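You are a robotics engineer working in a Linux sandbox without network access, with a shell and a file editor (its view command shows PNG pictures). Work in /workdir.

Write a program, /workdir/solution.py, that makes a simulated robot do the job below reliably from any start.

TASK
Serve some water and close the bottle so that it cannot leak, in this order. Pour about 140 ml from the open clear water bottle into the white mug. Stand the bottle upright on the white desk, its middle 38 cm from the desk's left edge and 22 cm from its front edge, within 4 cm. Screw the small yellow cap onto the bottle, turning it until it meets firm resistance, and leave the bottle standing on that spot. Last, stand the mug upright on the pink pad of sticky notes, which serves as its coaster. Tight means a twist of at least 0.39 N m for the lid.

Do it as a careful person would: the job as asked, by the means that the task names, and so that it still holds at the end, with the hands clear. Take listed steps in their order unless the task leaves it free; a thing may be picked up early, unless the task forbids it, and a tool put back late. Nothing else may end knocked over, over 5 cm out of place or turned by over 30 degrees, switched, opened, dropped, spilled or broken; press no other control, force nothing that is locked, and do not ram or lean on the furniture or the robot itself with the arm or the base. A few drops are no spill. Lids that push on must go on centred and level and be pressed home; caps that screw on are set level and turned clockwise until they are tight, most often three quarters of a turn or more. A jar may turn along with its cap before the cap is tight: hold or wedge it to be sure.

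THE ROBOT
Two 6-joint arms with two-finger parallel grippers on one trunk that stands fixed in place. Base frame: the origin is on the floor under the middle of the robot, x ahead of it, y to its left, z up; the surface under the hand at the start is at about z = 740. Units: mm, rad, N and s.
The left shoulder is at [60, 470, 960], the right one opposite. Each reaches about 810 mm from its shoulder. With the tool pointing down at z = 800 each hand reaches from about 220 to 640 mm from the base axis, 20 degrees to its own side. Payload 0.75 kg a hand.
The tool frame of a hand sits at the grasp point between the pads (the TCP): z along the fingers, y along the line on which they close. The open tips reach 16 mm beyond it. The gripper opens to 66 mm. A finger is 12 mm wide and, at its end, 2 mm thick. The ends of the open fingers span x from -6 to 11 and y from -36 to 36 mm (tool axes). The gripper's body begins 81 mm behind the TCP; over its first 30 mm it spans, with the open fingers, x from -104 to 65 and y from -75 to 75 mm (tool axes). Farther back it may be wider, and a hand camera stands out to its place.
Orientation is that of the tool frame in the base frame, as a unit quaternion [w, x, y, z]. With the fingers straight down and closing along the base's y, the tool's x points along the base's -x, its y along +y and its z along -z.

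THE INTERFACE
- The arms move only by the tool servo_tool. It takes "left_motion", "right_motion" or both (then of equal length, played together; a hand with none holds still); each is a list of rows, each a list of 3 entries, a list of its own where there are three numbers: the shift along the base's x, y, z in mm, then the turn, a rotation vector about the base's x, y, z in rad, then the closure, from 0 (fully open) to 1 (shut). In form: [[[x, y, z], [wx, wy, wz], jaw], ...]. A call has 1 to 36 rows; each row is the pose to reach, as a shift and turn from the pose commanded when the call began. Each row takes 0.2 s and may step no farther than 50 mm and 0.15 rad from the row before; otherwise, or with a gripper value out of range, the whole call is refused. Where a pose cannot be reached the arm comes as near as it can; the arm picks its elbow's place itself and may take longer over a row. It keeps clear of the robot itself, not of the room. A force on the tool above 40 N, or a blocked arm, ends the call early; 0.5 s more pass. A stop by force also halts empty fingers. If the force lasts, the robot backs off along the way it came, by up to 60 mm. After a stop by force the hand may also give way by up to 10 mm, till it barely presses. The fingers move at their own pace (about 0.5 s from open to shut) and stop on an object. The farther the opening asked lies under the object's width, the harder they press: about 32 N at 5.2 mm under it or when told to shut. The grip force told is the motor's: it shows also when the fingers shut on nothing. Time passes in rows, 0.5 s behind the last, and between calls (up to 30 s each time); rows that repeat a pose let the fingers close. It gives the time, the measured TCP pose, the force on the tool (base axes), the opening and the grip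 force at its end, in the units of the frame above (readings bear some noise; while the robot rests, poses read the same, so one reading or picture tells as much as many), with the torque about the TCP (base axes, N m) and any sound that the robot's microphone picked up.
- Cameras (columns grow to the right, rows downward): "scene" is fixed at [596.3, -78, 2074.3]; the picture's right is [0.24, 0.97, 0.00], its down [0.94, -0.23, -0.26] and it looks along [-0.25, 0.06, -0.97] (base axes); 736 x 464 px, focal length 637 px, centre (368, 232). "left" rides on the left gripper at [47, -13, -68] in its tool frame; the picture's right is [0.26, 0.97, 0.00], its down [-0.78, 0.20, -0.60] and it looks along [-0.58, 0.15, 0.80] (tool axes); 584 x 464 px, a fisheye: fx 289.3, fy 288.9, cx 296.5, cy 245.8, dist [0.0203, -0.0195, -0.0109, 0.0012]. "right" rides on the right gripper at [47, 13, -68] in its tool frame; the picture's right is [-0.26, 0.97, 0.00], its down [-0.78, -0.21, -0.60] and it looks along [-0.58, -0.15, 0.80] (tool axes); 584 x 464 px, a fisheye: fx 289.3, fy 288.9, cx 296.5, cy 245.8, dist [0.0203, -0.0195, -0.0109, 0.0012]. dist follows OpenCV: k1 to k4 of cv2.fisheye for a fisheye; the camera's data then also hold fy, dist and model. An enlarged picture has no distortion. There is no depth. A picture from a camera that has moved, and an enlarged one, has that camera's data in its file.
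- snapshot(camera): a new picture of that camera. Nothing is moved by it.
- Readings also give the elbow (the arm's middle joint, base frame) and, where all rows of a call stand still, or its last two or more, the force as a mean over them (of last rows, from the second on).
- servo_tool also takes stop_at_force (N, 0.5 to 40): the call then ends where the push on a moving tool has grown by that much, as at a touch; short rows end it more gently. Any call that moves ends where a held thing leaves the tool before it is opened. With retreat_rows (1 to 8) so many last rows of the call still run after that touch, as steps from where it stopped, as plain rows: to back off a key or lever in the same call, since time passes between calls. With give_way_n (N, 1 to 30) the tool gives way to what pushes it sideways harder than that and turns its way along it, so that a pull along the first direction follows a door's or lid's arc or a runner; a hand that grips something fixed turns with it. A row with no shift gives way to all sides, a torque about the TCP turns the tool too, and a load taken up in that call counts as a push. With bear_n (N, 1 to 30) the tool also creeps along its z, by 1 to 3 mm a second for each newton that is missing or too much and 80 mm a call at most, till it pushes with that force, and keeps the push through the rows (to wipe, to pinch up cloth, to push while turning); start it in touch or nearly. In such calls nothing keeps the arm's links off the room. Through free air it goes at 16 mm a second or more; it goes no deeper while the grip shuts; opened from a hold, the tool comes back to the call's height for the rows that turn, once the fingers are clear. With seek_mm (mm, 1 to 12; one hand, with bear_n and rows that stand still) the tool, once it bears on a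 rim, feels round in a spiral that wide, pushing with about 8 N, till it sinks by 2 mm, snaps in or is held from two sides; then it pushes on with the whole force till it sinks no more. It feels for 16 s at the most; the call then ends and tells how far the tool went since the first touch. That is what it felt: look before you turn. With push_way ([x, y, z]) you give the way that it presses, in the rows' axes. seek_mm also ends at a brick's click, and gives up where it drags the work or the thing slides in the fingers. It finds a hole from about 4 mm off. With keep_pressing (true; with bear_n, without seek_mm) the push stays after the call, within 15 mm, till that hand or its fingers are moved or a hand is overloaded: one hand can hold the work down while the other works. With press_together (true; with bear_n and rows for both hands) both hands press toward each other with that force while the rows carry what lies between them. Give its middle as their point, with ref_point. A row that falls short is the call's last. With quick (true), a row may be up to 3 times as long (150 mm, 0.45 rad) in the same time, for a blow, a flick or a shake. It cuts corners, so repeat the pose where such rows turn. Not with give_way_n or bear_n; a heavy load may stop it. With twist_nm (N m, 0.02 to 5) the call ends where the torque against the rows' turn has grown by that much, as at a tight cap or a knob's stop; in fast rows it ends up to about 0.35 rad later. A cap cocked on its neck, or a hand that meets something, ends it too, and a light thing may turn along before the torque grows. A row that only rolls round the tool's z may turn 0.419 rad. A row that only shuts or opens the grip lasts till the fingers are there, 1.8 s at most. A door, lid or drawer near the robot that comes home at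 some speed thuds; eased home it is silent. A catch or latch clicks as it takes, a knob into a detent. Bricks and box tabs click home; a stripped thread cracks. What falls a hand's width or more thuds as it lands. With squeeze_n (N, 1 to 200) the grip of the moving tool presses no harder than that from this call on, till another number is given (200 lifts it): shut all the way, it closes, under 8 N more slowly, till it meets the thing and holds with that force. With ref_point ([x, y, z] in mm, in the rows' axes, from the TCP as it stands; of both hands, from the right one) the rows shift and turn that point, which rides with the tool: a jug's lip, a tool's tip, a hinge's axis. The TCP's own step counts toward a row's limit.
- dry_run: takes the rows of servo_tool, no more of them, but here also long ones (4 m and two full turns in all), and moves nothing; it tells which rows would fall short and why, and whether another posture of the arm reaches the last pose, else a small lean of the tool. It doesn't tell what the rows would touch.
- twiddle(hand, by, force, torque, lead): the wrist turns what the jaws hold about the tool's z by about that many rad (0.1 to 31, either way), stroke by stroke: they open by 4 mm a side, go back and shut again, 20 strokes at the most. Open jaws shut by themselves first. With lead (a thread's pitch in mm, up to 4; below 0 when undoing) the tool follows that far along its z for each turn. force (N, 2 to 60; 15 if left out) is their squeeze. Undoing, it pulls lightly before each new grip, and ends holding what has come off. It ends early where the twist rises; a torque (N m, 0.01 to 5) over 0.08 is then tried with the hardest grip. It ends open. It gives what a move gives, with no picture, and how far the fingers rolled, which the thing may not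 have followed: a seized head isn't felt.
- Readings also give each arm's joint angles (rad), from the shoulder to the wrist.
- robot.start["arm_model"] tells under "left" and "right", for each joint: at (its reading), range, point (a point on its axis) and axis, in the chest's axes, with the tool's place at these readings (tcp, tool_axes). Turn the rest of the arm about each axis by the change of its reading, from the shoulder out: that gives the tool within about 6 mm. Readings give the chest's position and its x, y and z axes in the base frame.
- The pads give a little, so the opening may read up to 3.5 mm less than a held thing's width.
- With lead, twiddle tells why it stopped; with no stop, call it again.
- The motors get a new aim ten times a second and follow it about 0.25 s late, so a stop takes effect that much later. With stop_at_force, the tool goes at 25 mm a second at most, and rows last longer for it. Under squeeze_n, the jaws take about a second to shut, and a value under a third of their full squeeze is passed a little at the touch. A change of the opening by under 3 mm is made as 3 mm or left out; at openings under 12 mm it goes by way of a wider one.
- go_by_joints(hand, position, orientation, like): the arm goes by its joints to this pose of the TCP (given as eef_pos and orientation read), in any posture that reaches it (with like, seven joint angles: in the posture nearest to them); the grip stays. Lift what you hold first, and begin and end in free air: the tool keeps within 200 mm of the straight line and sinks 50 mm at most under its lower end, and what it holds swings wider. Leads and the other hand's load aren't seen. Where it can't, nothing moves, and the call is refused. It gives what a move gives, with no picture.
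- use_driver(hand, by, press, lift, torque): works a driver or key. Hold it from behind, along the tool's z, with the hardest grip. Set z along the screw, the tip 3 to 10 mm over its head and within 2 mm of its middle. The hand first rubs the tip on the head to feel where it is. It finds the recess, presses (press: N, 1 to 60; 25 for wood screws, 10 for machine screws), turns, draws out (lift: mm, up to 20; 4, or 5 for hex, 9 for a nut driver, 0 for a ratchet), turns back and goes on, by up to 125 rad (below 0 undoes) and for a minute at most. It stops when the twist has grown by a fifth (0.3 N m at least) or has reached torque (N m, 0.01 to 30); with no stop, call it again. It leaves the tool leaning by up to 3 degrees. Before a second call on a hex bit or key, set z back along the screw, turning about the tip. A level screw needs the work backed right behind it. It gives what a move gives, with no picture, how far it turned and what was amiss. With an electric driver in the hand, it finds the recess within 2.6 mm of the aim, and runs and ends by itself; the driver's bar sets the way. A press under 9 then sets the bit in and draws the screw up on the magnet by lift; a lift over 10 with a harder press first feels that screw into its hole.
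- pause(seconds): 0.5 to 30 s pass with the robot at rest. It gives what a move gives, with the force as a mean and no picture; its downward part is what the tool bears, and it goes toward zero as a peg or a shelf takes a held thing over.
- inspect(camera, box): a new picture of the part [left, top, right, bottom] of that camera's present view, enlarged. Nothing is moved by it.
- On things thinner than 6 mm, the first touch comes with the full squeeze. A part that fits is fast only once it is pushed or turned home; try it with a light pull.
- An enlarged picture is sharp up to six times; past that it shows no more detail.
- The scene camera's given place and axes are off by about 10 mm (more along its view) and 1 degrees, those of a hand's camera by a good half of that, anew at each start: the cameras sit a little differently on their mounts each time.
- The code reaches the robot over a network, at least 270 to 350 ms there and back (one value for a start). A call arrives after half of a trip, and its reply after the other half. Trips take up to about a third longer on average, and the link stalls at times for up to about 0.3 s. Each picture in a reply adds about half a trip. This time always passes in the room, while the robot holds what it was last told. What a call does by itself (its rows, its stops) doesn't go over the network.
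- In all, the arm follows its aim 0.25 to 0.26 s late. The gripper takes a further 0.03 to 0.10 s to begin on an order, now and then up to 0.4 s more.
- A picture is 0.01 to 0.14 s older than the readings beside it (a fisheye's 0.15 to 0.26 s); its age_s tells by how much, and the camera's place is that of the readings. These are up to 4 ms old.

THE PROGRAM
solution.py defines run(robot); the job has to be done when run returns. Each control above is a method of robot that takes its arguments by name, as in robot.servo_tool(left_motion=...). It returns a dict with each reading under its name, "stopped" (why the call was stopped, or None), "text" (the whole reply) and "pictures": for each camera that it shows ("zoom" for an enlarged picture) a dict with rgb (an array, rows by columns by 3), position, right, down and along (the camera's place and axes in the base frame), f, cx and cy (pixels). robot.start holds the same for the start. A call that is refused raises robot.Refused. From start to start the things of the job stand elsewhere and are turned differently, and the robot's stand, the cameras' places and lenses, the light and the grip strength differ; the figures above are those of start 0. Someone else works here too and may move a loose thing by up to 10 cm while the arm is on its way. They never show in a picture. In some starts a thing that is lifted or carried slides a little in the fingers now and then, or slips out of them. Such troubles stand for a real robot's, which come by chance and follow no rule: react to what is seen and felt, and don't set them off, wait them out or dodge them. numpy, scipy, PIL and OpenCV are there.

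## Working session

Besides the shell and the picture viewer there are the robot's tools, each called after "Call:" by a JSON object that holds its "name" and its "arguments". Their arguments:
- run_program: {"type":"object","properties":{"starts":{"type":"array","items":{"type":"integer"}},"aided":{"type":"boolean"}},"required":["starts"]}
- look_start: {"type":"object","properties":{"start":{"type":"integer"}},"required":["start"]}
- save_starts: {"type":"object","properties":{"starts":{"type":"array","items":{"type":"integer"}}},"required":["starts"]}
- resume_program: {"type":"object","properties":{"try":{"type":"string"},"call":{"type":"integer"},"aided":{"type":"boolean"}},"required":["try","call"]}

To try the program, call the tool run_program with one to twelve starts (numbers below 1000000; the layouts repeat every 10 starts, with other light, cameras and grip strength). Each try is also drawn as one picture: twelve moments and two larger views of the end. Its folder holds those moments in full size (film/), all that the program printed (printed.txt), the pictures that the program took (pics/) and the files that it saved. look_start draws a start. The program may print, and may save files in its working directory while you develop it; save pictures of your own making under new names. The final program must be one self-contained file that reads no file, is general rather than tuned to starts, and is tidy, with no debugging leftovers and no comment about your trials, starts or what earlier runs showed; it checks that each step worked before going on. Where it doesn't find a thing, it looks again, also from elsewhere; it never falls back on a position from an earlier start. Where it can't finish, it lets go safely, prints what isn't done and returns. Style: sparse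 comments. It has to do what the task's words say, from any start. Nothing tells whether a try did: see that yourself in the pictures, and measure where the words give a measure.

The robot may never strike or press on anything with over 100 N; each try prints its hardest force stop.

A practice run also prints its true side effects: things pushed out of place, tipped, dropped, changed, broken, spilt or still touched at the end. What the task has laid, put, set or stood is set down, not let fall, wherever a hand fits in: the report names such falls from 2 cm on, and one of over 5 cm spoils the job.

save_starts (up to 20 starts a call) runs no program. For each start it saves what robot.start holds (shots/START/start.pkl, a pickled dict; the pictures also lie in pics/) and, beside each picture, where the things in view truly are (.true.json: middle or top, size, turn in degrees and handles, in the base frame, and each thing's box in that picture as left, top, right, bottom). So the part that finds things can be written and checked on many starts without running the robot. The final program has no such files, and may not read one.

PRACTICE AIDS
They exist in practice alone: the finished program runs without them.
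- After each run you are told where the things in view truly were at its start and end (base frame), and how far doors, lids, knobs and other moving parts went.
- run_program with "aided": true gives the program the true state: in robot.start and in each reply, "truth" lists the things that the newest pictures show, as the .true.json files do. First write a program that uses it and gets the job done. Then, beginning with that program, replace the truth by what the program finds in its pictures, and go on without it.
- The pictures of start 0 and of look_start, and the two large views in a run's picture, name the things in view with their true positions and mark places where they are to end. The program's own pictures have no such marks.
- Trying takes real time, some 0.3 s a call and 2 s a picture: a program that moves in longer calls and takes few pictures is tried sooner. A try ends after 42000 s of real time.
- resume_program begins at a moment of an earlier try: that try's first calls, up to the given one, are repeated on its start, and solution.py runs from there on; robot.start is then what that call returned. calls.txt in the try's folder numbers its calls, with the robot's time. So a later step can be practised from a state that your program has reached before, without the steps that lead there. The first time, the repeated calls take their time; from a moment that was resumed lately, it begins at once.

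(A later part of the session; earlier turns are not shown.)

Call:
{"name": "run_program", "arguments": {"starts": [3,13,23,33,43,53,63,73], "aided": true}}

```text
start 3: the program ran to its end; ended at 22 s after 9 calls; force stops 0; side effects: none; picture: runs/030_start3/film.png
truly, at the start (base frame, mm): water bottle middle [596.0, -137.0, 846.0], turned -10.0 degrees; mug middle [346.0, 20.0, 787.0], turned -109.0 degrees; white desk top top [580.0, -600.0, 740.0], turned -90.0 degrees; sticky notes middle [448.0, 153.0, 745.0], turned 92.0 degrees; wax heater lid middle [346.0, -344.0, 847.0], turned -90.0 degrees; wax heater middle [346.0, -344.0, 783.0], turned -90.0 degrees; lid middle [300.0, -190.0, 746.0], turned -90.0 degrees; heater dial middle [312.0, -432.0, 786.0], turned to 0.0 degrees (shut 0.0, open 240.0); wax heater cord middle [431.0, -358.0, 747.0]; wax heater plug middle [507.0, -347.0, 760.0], turned -72.0 degrees; round mouse mat middle [575.0, -323.0, 741.0], turned -90.0 degrees; mouse middle [608.0, -276.0, 761.0], turned -82.0 degrees; silver striped mouse middle [615.0, -353.0, 761.0], turned -76.0 degrees; mouse cord middle [630.0, -236.0, 752.0]
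truly, at the end (base frame, mm): water bottle middle [596.0, -137.0, 846.0], turned -10.0 degrees; mug middle [346.0, 20.0, 787.0], turned -109.0 degrees; white desk top top [580.0, -600.0, 740.0], turned -90.0 degrees; sticky notes middle [448.0, 153.0, 745.0], turned 92.0 degrees; fixing kit box middle [727.0, 118.0, 762.0], turned -93.0 degrees; mouse cord middle [630.0, -236.0, 752.0]; lacquer tin lid middle [825.0, -69.0, 888.0], turned -96.0 degrees; lacquer tin middle [825.0, -69.0, 854.0], turned -96.0 degrees; mouse middle [608.0, -276.0, 761.0], turned -82.0 degrees; primer tin middle [824.0, -69.0, 778.0], turned -96.0 degrees; fuse box cover middle [832.0, 113.0, 815.0], turned -92.0 degrees; mouse plug middle [784.0, -199.0, 744.0], turned 95.0 degrees; letter middle [828.0, 138.0, 829.0], its own corners [[681.0, 246.0, 828.0], [678.0, 36.0, 829.0], [975.0, 30.0, 829.0], [978.0, 240.0, 828.0]], 100% lying open; narrow paint brush middle [757.0, -255.0, 773.0], turned -95.0 degrees; round mouse mat middle [575.0, -323.0, 741.0], turned -90.0 degrees; lid middle [300.0, -190.0, 746.0], turned -90.0 degrees
truly, parts that move: heater dial turns from 0 (shut) to 240 (open) degrees: 0 at the start, 0 to 0 on the way, 0 at the end; carton flap turns from 0 (shut) to 170 (open) degrees: 26.9 at the start, 26.9 to 26.9 on the way, 26.9 at the end; inner carton flap turns from 90 (shut) to -30 (open) degrees: 86 at the start, 86 to 86 on the way, 86 at the end
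down [610. -24. 832.] [  57.1   68.2 -125.7   23.5] F 18 tau [-2.9  1.   0.2  0.6] 
up [610. -23. 853.] [  54.4   68.8 -120.5   22.4] F 22 tau [ 6.9  1.1  0.1 -1. ] 
up [595. -25. 864.] [  51.    73.4 -121.4   23.8] F 23 tau [ 4.5 -1.  -0.2 -1.5] 
up [559. -31. 885.] [  43.8   83.6 -122.9   27.2] F 21 tau [ 4.7 -0.9 -0.1 -1.5]

start 13: the program ran to its end; ended at 22 s after 9 calls; force stops 0; side effects: none; picture: runs/030_start13/film.png
truly, at the start (base frame, mm): water bottle middle [596.0, -137.0, 846.0], turned -10.0 degrees; mug middle [346.0, 20.0, 787.0], turned -109.0 degrees; sticky notes middle [448.0, 153.0, 745.0], turned 92.0 degrees; wax heater lid middle [346.0, -344.0, 847.0], turned -90.0 degrees; lid middle [300.0, -190.0, 746.0], turned -90.0 degrees; wax heater middle [346.0, -344.0, 783.0], turned -90.0 degrees; heater dial middle [312.0, -432.0, 786.0], turned to 0.0 degrees (shut 0.0, open 240.0); wax heater cord middle [431.0, -358.0, 747.0]; wax heater plug middle [507.0, -347.0, 760.0], turned -72.0 degrees
truly, at the end (base frame, mm): water bottle middle [596.0, -137.0, 846.0], turned -10.0 degrees; mug middle [346.0, 20.0, 787.0], turned -109.0 degrees; sticky notes middle [448.0, 153.0, 745.0], turned 92.0 degrees; screw middle [587.0, -5.0, 742.0], turned -70.0 degrees; fixing kit box middle [727.0, 118.0, 762.0], turned -93.0 degrees; mouse cord middle [630.0, -236.0, 752.0]; lacquer tin lid middle [825.0, -69.0, 888.0], turned -96.0 degrees; lacquer tin middle [825.0, -69.0, 854.0], turned -96.0 degrees; mouse middle [608.0, -276.0, 761.0], turned -82.0 degrees; primer tin middle [824.0, -69.0, 778.0], turned -96.0 degrees; fuse box cover middle [832.0, 113.0, 815.0], turned -92.0 degrees; mouse plug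 middle [784.0, -199.0, 744.0], turned 95.0 degrees; narrow paint brush middle [728.0, -265.0, 773.0], turned -93.0 degrees; letter middle [828.0, 138.0, 829.0], its own corners [[681.0, 246.0, 828.0], [678.0, 36.0, 829.0], [975.0, 30.0, 829.0], [978.0, 240.0, 828.0]], 100% lying open; narrow paint brush middle [757.0, -255.0, 773.0], turned -95.0 degrees; round mouse mat middle [575.0, -323.0, 741.0], turned -90.0 degrees
truly, parts that move: heater dial turns from 0 (shut) to 240 (open) degrees: 0 at the start, 0 to 0 on the way, 0 at the end; carton flap turns from 0 (shut) to 170 (open) degrees: 26.9 at the start, 26.9 to 26.9 on the way, 26.9 at the end; inner carton flap turns from 90 (shut) to -30 (open) degrees: 86 at the start, 86 to 86 on the way, 86 at the end
down [612. -24. 832.] [  57.4   67.4 -124.5   23.6] F 19 tau [-3.5  0.7  0.2  0.6] 
up [610. -25. 855.] [  54.    69.2 -120.6   22.3] F 21 tau [ 5.3  0.  -0.1 -0.9] 
up [594. -26. 865.] [  50.7   74.  -122.4   24. ] F 23 tau [ 4.7 -0.8 -0.3 -1.5] 
up [561. -31. 886.] [  43.8   83.5 -123.8   27. ] F 20 tau [ 4.  -1.2 -0.3 -1.6]

start 23: the program ran to its end; ended at 23 s after 9 calls; force stops 0; side effects: none; picture: runs/030_start23/film.png
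truly, at the start (base frame, mm): water bottle middle [596.0, -137.0, 846.0], turned -10.0 degrees; mug middle [346.0, 20.0, 787.0], turned -109.0 degrees; sticky notes middle [448.0, 153.0, 745.0], turned 92.0 degrees; wax heater lid middle [346.0, -344.0, 847.0], turned -90.0 degrees; lid middle [300.0, -190.0, 746.0], turned -90.0 degrees; wax heater middle [346.0, -344.0, 783.0], turned -90.0 degrees; heater dial middle [312.0, -432.0, 786.0], turned to 0.0 degrees (shut 0.0, open 240.0); wax heater cord middle [431.0, -358.0, 747.0]; wax heater plug middle [507.0, -347.0, 760.0], turned -72.0 degrees; mouse middle [608.0, -276.0, 761.0], turned -82.0 degrees; round mouse mat middle [575.0, -323.0, 741.0], turned -90.0 degrees; mouse cord middle [630.0, -236.0, 752.0]
truly, at the end (base frame, mm): water bottle middle [596.0, -137.0, 846.0], turned -9.0 degrees; mug middle [346.0, 20.0, 787.0], turned -109.0 degrees; sticky notes middle [448.0, 153.0, 745.0], turned 92.0 degrees; screw middle [587.0, -5.0, 742.0], turned -70.0 degrees; screw middle [575.0, 7.0, 742.0], turned -80.0 degrees; fixing kit box middle [727.0, 118.0, 762.0], turned -93.0 degrees; mouse cord middle [630.0, -236.0, 752.0]; lacquer tin lid middle [825.0, -69.0, 888.0], turned -96.0 degrees; lacquer tin middle [825.0, -69.0, 854.0], turned -96.0 degrees; mouse middle [608.0, -276.0, 761.0], turned -82.0 degrees; primer tin middle [824.0, -69.0, 778.0], turned -96.0 degrees; fuse box cover middle [832.0, 113.0, 815.0], turned -92.0 degrees; mouse plug middle [784.0, -199.0, 744.0], turned 95.0 degrees; narrow paint brush middle [728.0, -265.0, 773.0], turned -93.0 degrees; letter middle [828.0, 138.0, 829.0], its own corners [[681.0, 246.0, 828.0], [678.0, 36.0, 829.0], [975.0, 30.0, 829.0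], [978.0, 240.0, 828.0]], 100% lying open; narrow paint brush middle [757.0, -255.0, 773.0], turned -95.0 degrees
truly, parts that move: heater dial turns from 0 (shut) to 240 (open) degrees: 0 at the start, 0 to 0 on the way, 0 at the end; carton flap turns from 0 (shut) to 170 (open) degrees: 26.9 at the start, 26.9 to 26.9 on the way, 26.9 at the end; inner carton flap turns from 90 (shut) to -30 (open) degrees: 86 at the start, 86 to 86 on the way, 86 at the end
down [613. -24. 832.] [  57.5   67.4 -125.1   23.4] F 19 tau [-3.7  0.7  0.1  0.6] 
up [610. -22. 852.] [  54.7   68.5 -121.    22.4] F 22 tau [ 6.2  0.6  0.  -1.1] 
up [595. -26. 865.] [  50.9   73.8 -122.3   24.1] F 23 tau [ 5.  -0.6 -0.1 -1.6] 
up [561. -31. 884.] [  44.2   83.2 -123.1   27.5] F 21 tau [ 4.4 -1.  -0.4 -1.6]

start 33: the program ran to its end; ended at 22 s after 9 calls; force stops 0; side effects: none; picture: runs/030_start33/film.png
truly, at the start (base frame, mm): water bottle middle [596.0, -137.0, 846.0], turned -10.0 degrees; mug middle [346.0, 20.0, 787.0], turned -109.0 degrees; white desk top top [580.0, -600.0, 740.0], turned -90.0 degrees; sticky notes middle [448.0, 153.0, 745.0], turned 92.0 degrees; wax heater lid middle [346.0, -344.0, 847.0], turned -90.0 degrees; lid middle [300.0, -190.0, 746.0], turned -90.0 degrees; wax heater middle [346.0, -344.0, 783.0], turned -90.0 degrees; heater dial middle [312.0, -432.0, 786.0], turned to 0.0 degrees (shut 0.0, open 240.0); wax heater cord middle [431.0, -358.0, 747.0]; wax heater plug middle [507.0, -347.0, 760.0], turned -72.0 degrees; mouse middle [608.0, -276.0, 761.0], turned -82.0 degrees; round mouse mat middle [575.0, -323.0, 741.0], turned -90.0 degrees; mouse cord middle [630.0, -236.0, 752.0]
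truly, at the end (base frame, mm): water bottle middle [596.0, -137.0, 846.0], turned -9.0 degrees; mug middle [346.0, 20.0, 787.0], turned -109.0 degrees; white desk top top [580.0, -600.0, 740.0], turned -90.0 degrees; sticky notes middle [448.0, 153.0, 745.0], turned 92.0 degrees; fixing kit box middle [727.0, 118.0, 762.0], turned -93.0 degrees; mouse cord middle [630.0, -236.0, 752.0]; lacquer tin lid middle [825.0, -69.0, 888.0], turned -96.0 degrees; lacquer tin middle [825.0, -69.0, 854.0], turned -96.0 degrees; mouse middle [608.0, -276.0, 761.0], turned -82.0 degrees; primer tin middle [824.0, -69.0, 778.0], turned -96.0 degrees; fuse box cover middle [832.0, 113.0, 815.0], turned -92.0 degrees; mouse plug middle [784.0, -199.0, 744.0], turned 95.0 degrees; letter middle [828.0, 138.0, 829.0], its own corners [[681.0, 246.0, 828.0], [678.0, 36.0, 829.0], [975.0, 30.0, 829.0], [978.0, 240.0, 828.0]], 100% lying open; narrow paint brush middle [728.0, -265.0, 773.0], turned -93.0 degrees; narrow paint brush middle [757.0, -255.0, 773.0], turned -95.0 degrees; round mouse mat middle [575.0, -323.0, 741.0], turned -90.0 degrees
truly, parts that move: heater dial turns from 0 (shut) to 240 (open) degrees: 0 at the start, 0 to 0 on the way, 0 at the end; carton flap turns from 0 (shut) to 170 (open) degrees: 26.9 at the start, 26.9 to 26.9 on the way, 26.9 at the end
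down [612. -23. 833.] [  57.2   67.5 -123.7   23.5] F 19 tau [-3.6  0.7  0.2  0.7] 
up [611. -23. 853.] [  54.6   68.4 -120.    22.6] F 22 tau [ 5.2 -0.2 -0.1 -1. ] 
up [594. -24. 865.] [  51.    73.5 -121.6   24.1] F 21 tau [ 4.5 -0.6 -0.1 -1.4] 
up [561. -29. 885.] [  44.2   82.9 -123.2   27.2] F 22 tau [ 4.7 -1.1 -0.3 -1.7]

start 43: the program ran to its end; ended at 23 s after 9 calls; force stops 0; side effects: none; picture: runs/030_start43/film.png
truly, at the start (base frame, mm): water bottle middle [596.0, -137.0, 846.0], turned -10.0 degrees; mug middle [346.0, 20.0, 787.0], turned -109.0 degrees; sticky notes middle [448.0, 153.0, 745.0], turned 92.0 degrees; wax heater lid middle [346.0, -344.0, 847.0], turned -90.0 degrees; lid middle [300.0, -190.0, 746.0], turned -90.0 degrees; wax heater middle [346.0, -344.0, 783.0], turned -90.0 degrees; heater dial middle [312.0, -432.0, 786.0], turned to 0.0 degrees (shut 0.0, open 240.0); wax heater cord middle [431.0, -358.0, 747.0]; wax heater plug middle [507.0, -347.0, 760.0], turned -72.0 degrees
truly, at the end (base frame, mm): water bottle middle [596.0, -137.0, 846.0], turned -10.0 degrees; mug middle [346.0, 20.0, 787.0], turned -109.0 degrees; sticky notes middle [448.0, 153.0, 745.0], turned 92.0 degrees; screw middle [587.0, -5.0, 742.0], turned -70.0 degrees; fixing kit box middle [727.0, 118.0, 762.0], turned -93.0 degrees; mouse cord middle [630.0, -236.0, 752.0]; lacquer tin lid middle [825.0, -69.0, 888.0], turned -96.0 degrees; lacquer tin middle [825.0, -69.0, 854.0], turned -96.0 degrees; mouse middle [608.0, -276.0, 761.0], turned -82.0 degrees; primer tin middle [824.0, -69.0, 778.0], turned -96.0 degrees; fuse box cover middle [832.0, 113.0, 815.0], turned -92.0 degrees; letter middle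 [828.0, 138.0, 829.0], its own corners [[681.0, 246.0, 828.0], [678.0, 36.0, 829.0], [975.0, 30.0, 829.0], [978.0, 240.0, 828.0]], 100% lying open; narrow paint brush middle [728.0, -265.0, 773.0], turned -93.0 degrees; narrow paint brush middle [757.0, -255.0, 773.0], turned -95.0 degrees; round mouse mat middle [575.0, -323.0, 741.0], turned -90.0 degrees; lid middle [300.0, -190.0, 746.0], turned -90.0 degrees
truly, parts that move: heater dial turns from 0 (shut) to 240 (open) degrees: 0 at the start, 0 to 0 on the way, 0 at the end; carton flap turns from 0 (shut) to 170 (open) degrees: 26.9 at the start, 26.9 to 26.9 on the way, 26.9 at the end; inner carton flap turns from 90 (shut) to -30 (open) degrees: 86 at the start, 86 to 86 on the way, 86 at the end
down [611. -24. 832.] [  57.1   68.  -125.2   23.2] F 18 tau [-3.4  0.7  0.2  0.5] 
up [610. -23. 854.] [  54.4   68.7 -121.    21.9] F 22 tau [ 5.8  0.3 -0.1 -1.2] 
up [595. -26. 864.] [  50.9   73.7 -121.8   23.8] F 23 tau [ 4.9 -0.7 -0.2 -1.7] 
up [560. -29. 884.] [  44.1   83.2 -122.9   27.1] F 21 tau [ 4.4 -1.  -0.2 -1.5]

start 53: the program ran to its end; ended at 22 s after 9 calls; force stops 0; side effects: none; picture: runs/030_start53/film.png
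truly, at the start (base frame, mm): water bottle middle [596.0, -137.0, 846.0], turned -10.0 degrees; mug middle [346.0, 20.0, 787.0], turned -109.0 degrees; white desk top top [580.0, -600.0, 740.0], turned -90.0 degrees; sticky notes middle [448.0, 153.0, 745.0], turned 92.0 degrees; wax heater lid middle [346.0, -344.0, 847.0], turned -90.0 degrees; wax heater middle [346.0, -344.0, 783.0], turned -90.0 degrees; lid middle [300.0, -190.0, 746.0], turned -90.0 degrees; wax heater cord middle [431.0, -358.0, 747.0]; heater dial middle [312.0, -432.0, 786.0], turned to 0.0 degrees (shut 0.0, open 240.0); wax heater plug middle [507.0, -347.0, 760.0], turned -72.0 degrees; mouse middle [608.0, -276.0, 761.0], turned -82.0 degrees; round mouse mat middle [575.0, -323.0, 741.0], turned -90.0 degrees; mouse cord middle [630.0, -236.0, 752.0]; silver striped mouse middle [615.0, -353.0, 761.0], turned -76.0 degrees
truly, at the end (base frame, mm): water bottle middle [596.0, -137.0, 846.0], turned -10.0 degrees; mug middle [346.0, 20.0, 787.0], turned -109.0 degrees; white desk top top [580.0, -600.0, 740.0], turned -90.0 degrees; sticky notes middle [448.0, 153.0, 745.0], turned 92.0 degrees; screw middle [587.0, -5.0, 742.0], turned -70.0 degrees; fixing kit box middle [727.0, 118.0, 762.0], turned -93.0 degrees; mouse cord middle [630.0, -236.0, 752.0]; lacquer tin lid middle [825.0, -69.0, 888.0], turned -96.0 degrees; lacquer tin middle [825.0, -69.0, 854.0], turned -96.0 degrees; mouse middle [608.0, -276.0, 761.0], turned -82.0 degrees; primer tin middle [824.0, -69.0, 778.0], turned -96.0 degrees; fuse box cover middle [832.0, 113.0, 815.0], turned -92.0 degrees; mouse plug middle [784.0, -199.0, 744.0], turned 95.0 degrees; narrow paint brush middle [728.0, -265.0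, 773.0], turned -93.0 degrees; letter middle [828.0, 138.0, 829.0], its own corners [[681.0, 246.0, 828.0], [678.0, 36.0, 829.0], [975.0, 30.0, 829.0], [978.0, 240.0, 828.0]], 100% lying open; narrow paint brush middle [757.0, -255.0, 773.0], turned -95.0 degrees
truly, parts that move: heater dial turns from 0 (shut) to 240 (open) degrees: 0 at the start, 0 to 0 on the way, 0 at the end; carton flap turns from 0 (shut) to 170 (open) degrees: 26.9 at the start, 26.9 to 26.9 on the way, 26.9 at the end; inner carton flap turns from 90 (shut) to -30 (open) degrees: 86 at the start, 86 to 86 on the way, 86 at the end
down [612. -24. 832.] [  57.4   67.7 -124.8   23.5] F 20 tau [-4.2  0.4  0.2  0.7] 
up [609. -23. 854.] [  54.3   68.9 -120.8   22.3] F 22 tau [ 5.6  0.  -0.1 -0.9] 
up [595. -25. 864.] [  51.    73.6 -121.5   24.2] F 23 tau [ 5.4 -0.4 -0.2 -1.9] 
up [560. -31. 885.] [  44.1   83.3 -123.    27.5] F 21 tau [ 4.8 -0.7 -0.2 -1.6]

start 63: the program ran to its end; ended at 23 s after 9 calls; force stops 0; side effects: none; picture: runs/030_start63/film.png
truly, at the start (base frame, mm): water bottle middle [596.0, -137.0, 846.0], turned -10.0 degrees; mug middle [346.0, 20.0, 787.0], turned -109.0 degrees; white desk top top [580.0, -600.0, 740.0], turned -90.0 degrees; sticky notes middle [448.0, 153.0, 745.0], turned 92.0 degrees; wax heater lid middle [346.0, -344.0, 847.0], turned -90.0 degrees; lid middle [300.0, -190.0, 746.0], turned -90.0 degrees; wax heater middle [346.0, -344.0, 783.0], turned -90.0 degrees; heater dial middle [312.0, -432.0, 786.0], turned to 0.0 degrees (shut 0.0, open 240.0); wax heater cord middle [431.0, -358.0, 747.0]; wax heater plug middle [506.0, -347.0, 760.0], turned -72.0 degrees; mouse middle [608.0, -276.0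, 761.0], turned -82.0 degrees; round mouse mat middle [575.0, -323.0, 741.0], turned -90.0 degrees; mouse cord middle [630.0, -236.0, 752.0]
truly, at the end (base frame, mm): water bottle middle [596.0, -137.0, 846.0], turned -9.0 degrees; mug middle [346.0, 20.0, 787.0], turned -109.0 degrees; white desk top top [580.0, -600.0, 740.0], turned -90.0 degrees; sticky notes middle [448.0, 153.0, 745.0], turned 92.0 degrees; screw middle [587.0, -5.0, 742.0], turned -70.0 degrees; fixing kit box middle [727.0, 117.0, 762.0], turned -93.0 degrees; mouse cord middle [630.0, -236.0, 752.0]; lacquer tin lid middle [825.0, -69.0, 888.0], turned -96.0 degrees; lacquer tin middle [825.0, -69.0, 854.0], turned -96.0 degrees; mouse middle [608.0, -276.0, 761.0], turned -82.0 degrees; primer tin middle [824.0, -69.0, 778.0], turned -96.0 degrees; fuse box cover middle [832.0, 113.0, 815.0], turned -93.0 degrees; mouse plug middle [784.0, -199.0, 744.0], turned 95.0 degrees; narrow paint brush middle [728.0, -265.0, 773.0], turned -93.0 degrees; letter middle [828.0, 138.0, 829.0], its own corners [[681.0, 245.0, 828.0], [678.0, 35.0, 829.0], [975.0, 30.0, 829.0], [978.0, 240.0, 828.0]], 100% lying open; narrow paint brush middle [757.0, -255.0, 773.0], turned -95.0 degrees
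truly, parts that move: heater dial turns from 0 (shut) to 240 (open) degrees: 0 at the start, 0 to 0 on the way, 0 at the end; carton flap turns from 0 (shut) to 170 (open) degrees: 26.9 at the start, 26.9 to 26.9 on the way, 26.9 at the end; inner carton flap turns from 90 (shut) to -30 (open) degrees: 86 at the start, 86 to 86 on the way, 86 at the end
down [612. -24. 832.] [  57.4   67.7 -124.6   23.8] F 18 tau [-3.4  0.7  0.2  0.5] 
up [611. -24. 854.] [  54.4   68.6 -120.2   22.2] F 21 tau [ 6.2  0.7 -0.  -1.1] 
up [595. -25. 865.] [  50.8   73.7 -122.2   23.9] F 22 tau [ 4.9 -0.6 -0.1 -1.6] 
up [561. -31. 884.] [  44.    83.2 -122.9   26.9] F 19 tau [ 4.4 -0.8 -0.3 -1.6]

start 73: the program ran to its end; ended at 21 s after 9 calls; force stops 0; side effects: none; picture: runs/030_start73/film.png
truly, at the start (base frame, mm): water bottle middle [596.0, -137.0, 846.0], turned -10.0 degrees; mug middle [346.0, 20.0, 787.0], turned -109.0 degrees; white desk top top [580.0, -600.0, 740.0], turned -90.0 degrees; sticky notes middle [448.0, 153.0, 745.0], turned 92.0 degrees; wax heater lid middle [346.0, -344.0, 847.0], turned -90.0 degrees; wax heater middle [346.0, -344.0, 783.0], turned -90.0 degrees; wax heater cord middle [431.0, -358.0, 747.0]; lid middle [300.0, -190.0, 746.0], turned -90.0 degrees; wax heater plug middle [507.0, -347.0, 760.0], turned -72.0 degrees; mouse middle [608.0, -276.0, 761.0], turned -82.0 degrees; round mouse mat middle [575.0, -323.0, 741.0], turned -90.0 degrees; silver striped mouse middle [615.0, -353.0, 761.0], turned -76.0 degrees; mouse cord middle [630.0, -236.0, 752.0]; screw middle [528.0, 5.0, 742.0], turned -83.0 degrees; narrow paint brush middle [728.0, -265.0, 773.0], turned -93.0 degrees; orange party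 hat middle [740.0, -439.0, 907.0], turned -90.0 degrees
truly, at the end (base frame, mm): water bottle middle [596.0, -137.0, 846.0], turned -9.0 degrees; mug middle [346.0, 20.0, 787.0], turned -109.0 degrees; white desk top top [580.0, -600.0, 740.0], turned -90.0 degrees; sticky notes middle [448.0, 153.0, 745.0], turned 92.0 degrees; fixing kit box middle [727.0, 118.0, 762.0], turned -93.0 degrees; mouse cord middle [630.0, -236.0, 752.0]; lacquer tin lid middle [825.0, -69.0, 888.0], turned -96.0 degrees; lacquer tin middle [825.0, -69.0, 854.0], turned -96.0 degrees; mouse middle [608.0, -276.0, 761.0], turned -82.0 degrees; primer tin middle [824.0, -69.0, 778.0], turned -96.0 degrees; fuse box cover middle [832.0, 113.0, 815.0], turned -92.0 degrees; mouse plug middle [784.0, -199.0, 744.0], turned 95.0 degrees; narrow paint brush middle [728.0, -265.0, 773.0], turned -93.0 degrees; letter middle [828.0, 138.0, 829.0], its own corners [[681.0, 246.0, 828.0], [678.0, 36.0, 829.0], [975.0, 30.0, 829.0], [978.0, 240.0, 828.0]], 100% lying open; narrow paint brush middle [757.0, -255.0, 773.0], turned -95.0 degrees; round mouse mat middle [575.0, -323.0, 741.0], turned -90.0 degrees
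truly, parts that move: carton flap turns from 0 (shut) to 170 (open) degrees: 26.9 at the start, 26.9 to 26.9 on the way, 26.9 at the end; inner carton flap turns from 90 (shut) to -30 (open) degrees: 86 at the start, 86 to 86 on the way, 86 at the end
down [612. -23. 832.] [  57.6   67.1 -123.7   23.7] F 17 tau [-3.3  0.7  0.2  0.6] 
up [611. -24. 853.] [  54.4   68.8 -120.8   22.4] F 21 tau [ 6.3  0.7 -0.  -1.2] 
up [595. -25. 864.] [  51.    73.6 -121.8   24.1] F 23 tau [ 4.6 -0.8 -0.1 -1.5] 
up [560. -31. 884.] [  44.    83.3 -123.3   27.4] F 21 tau [ 4.1 -1.3 -0.3 -1.5]
```

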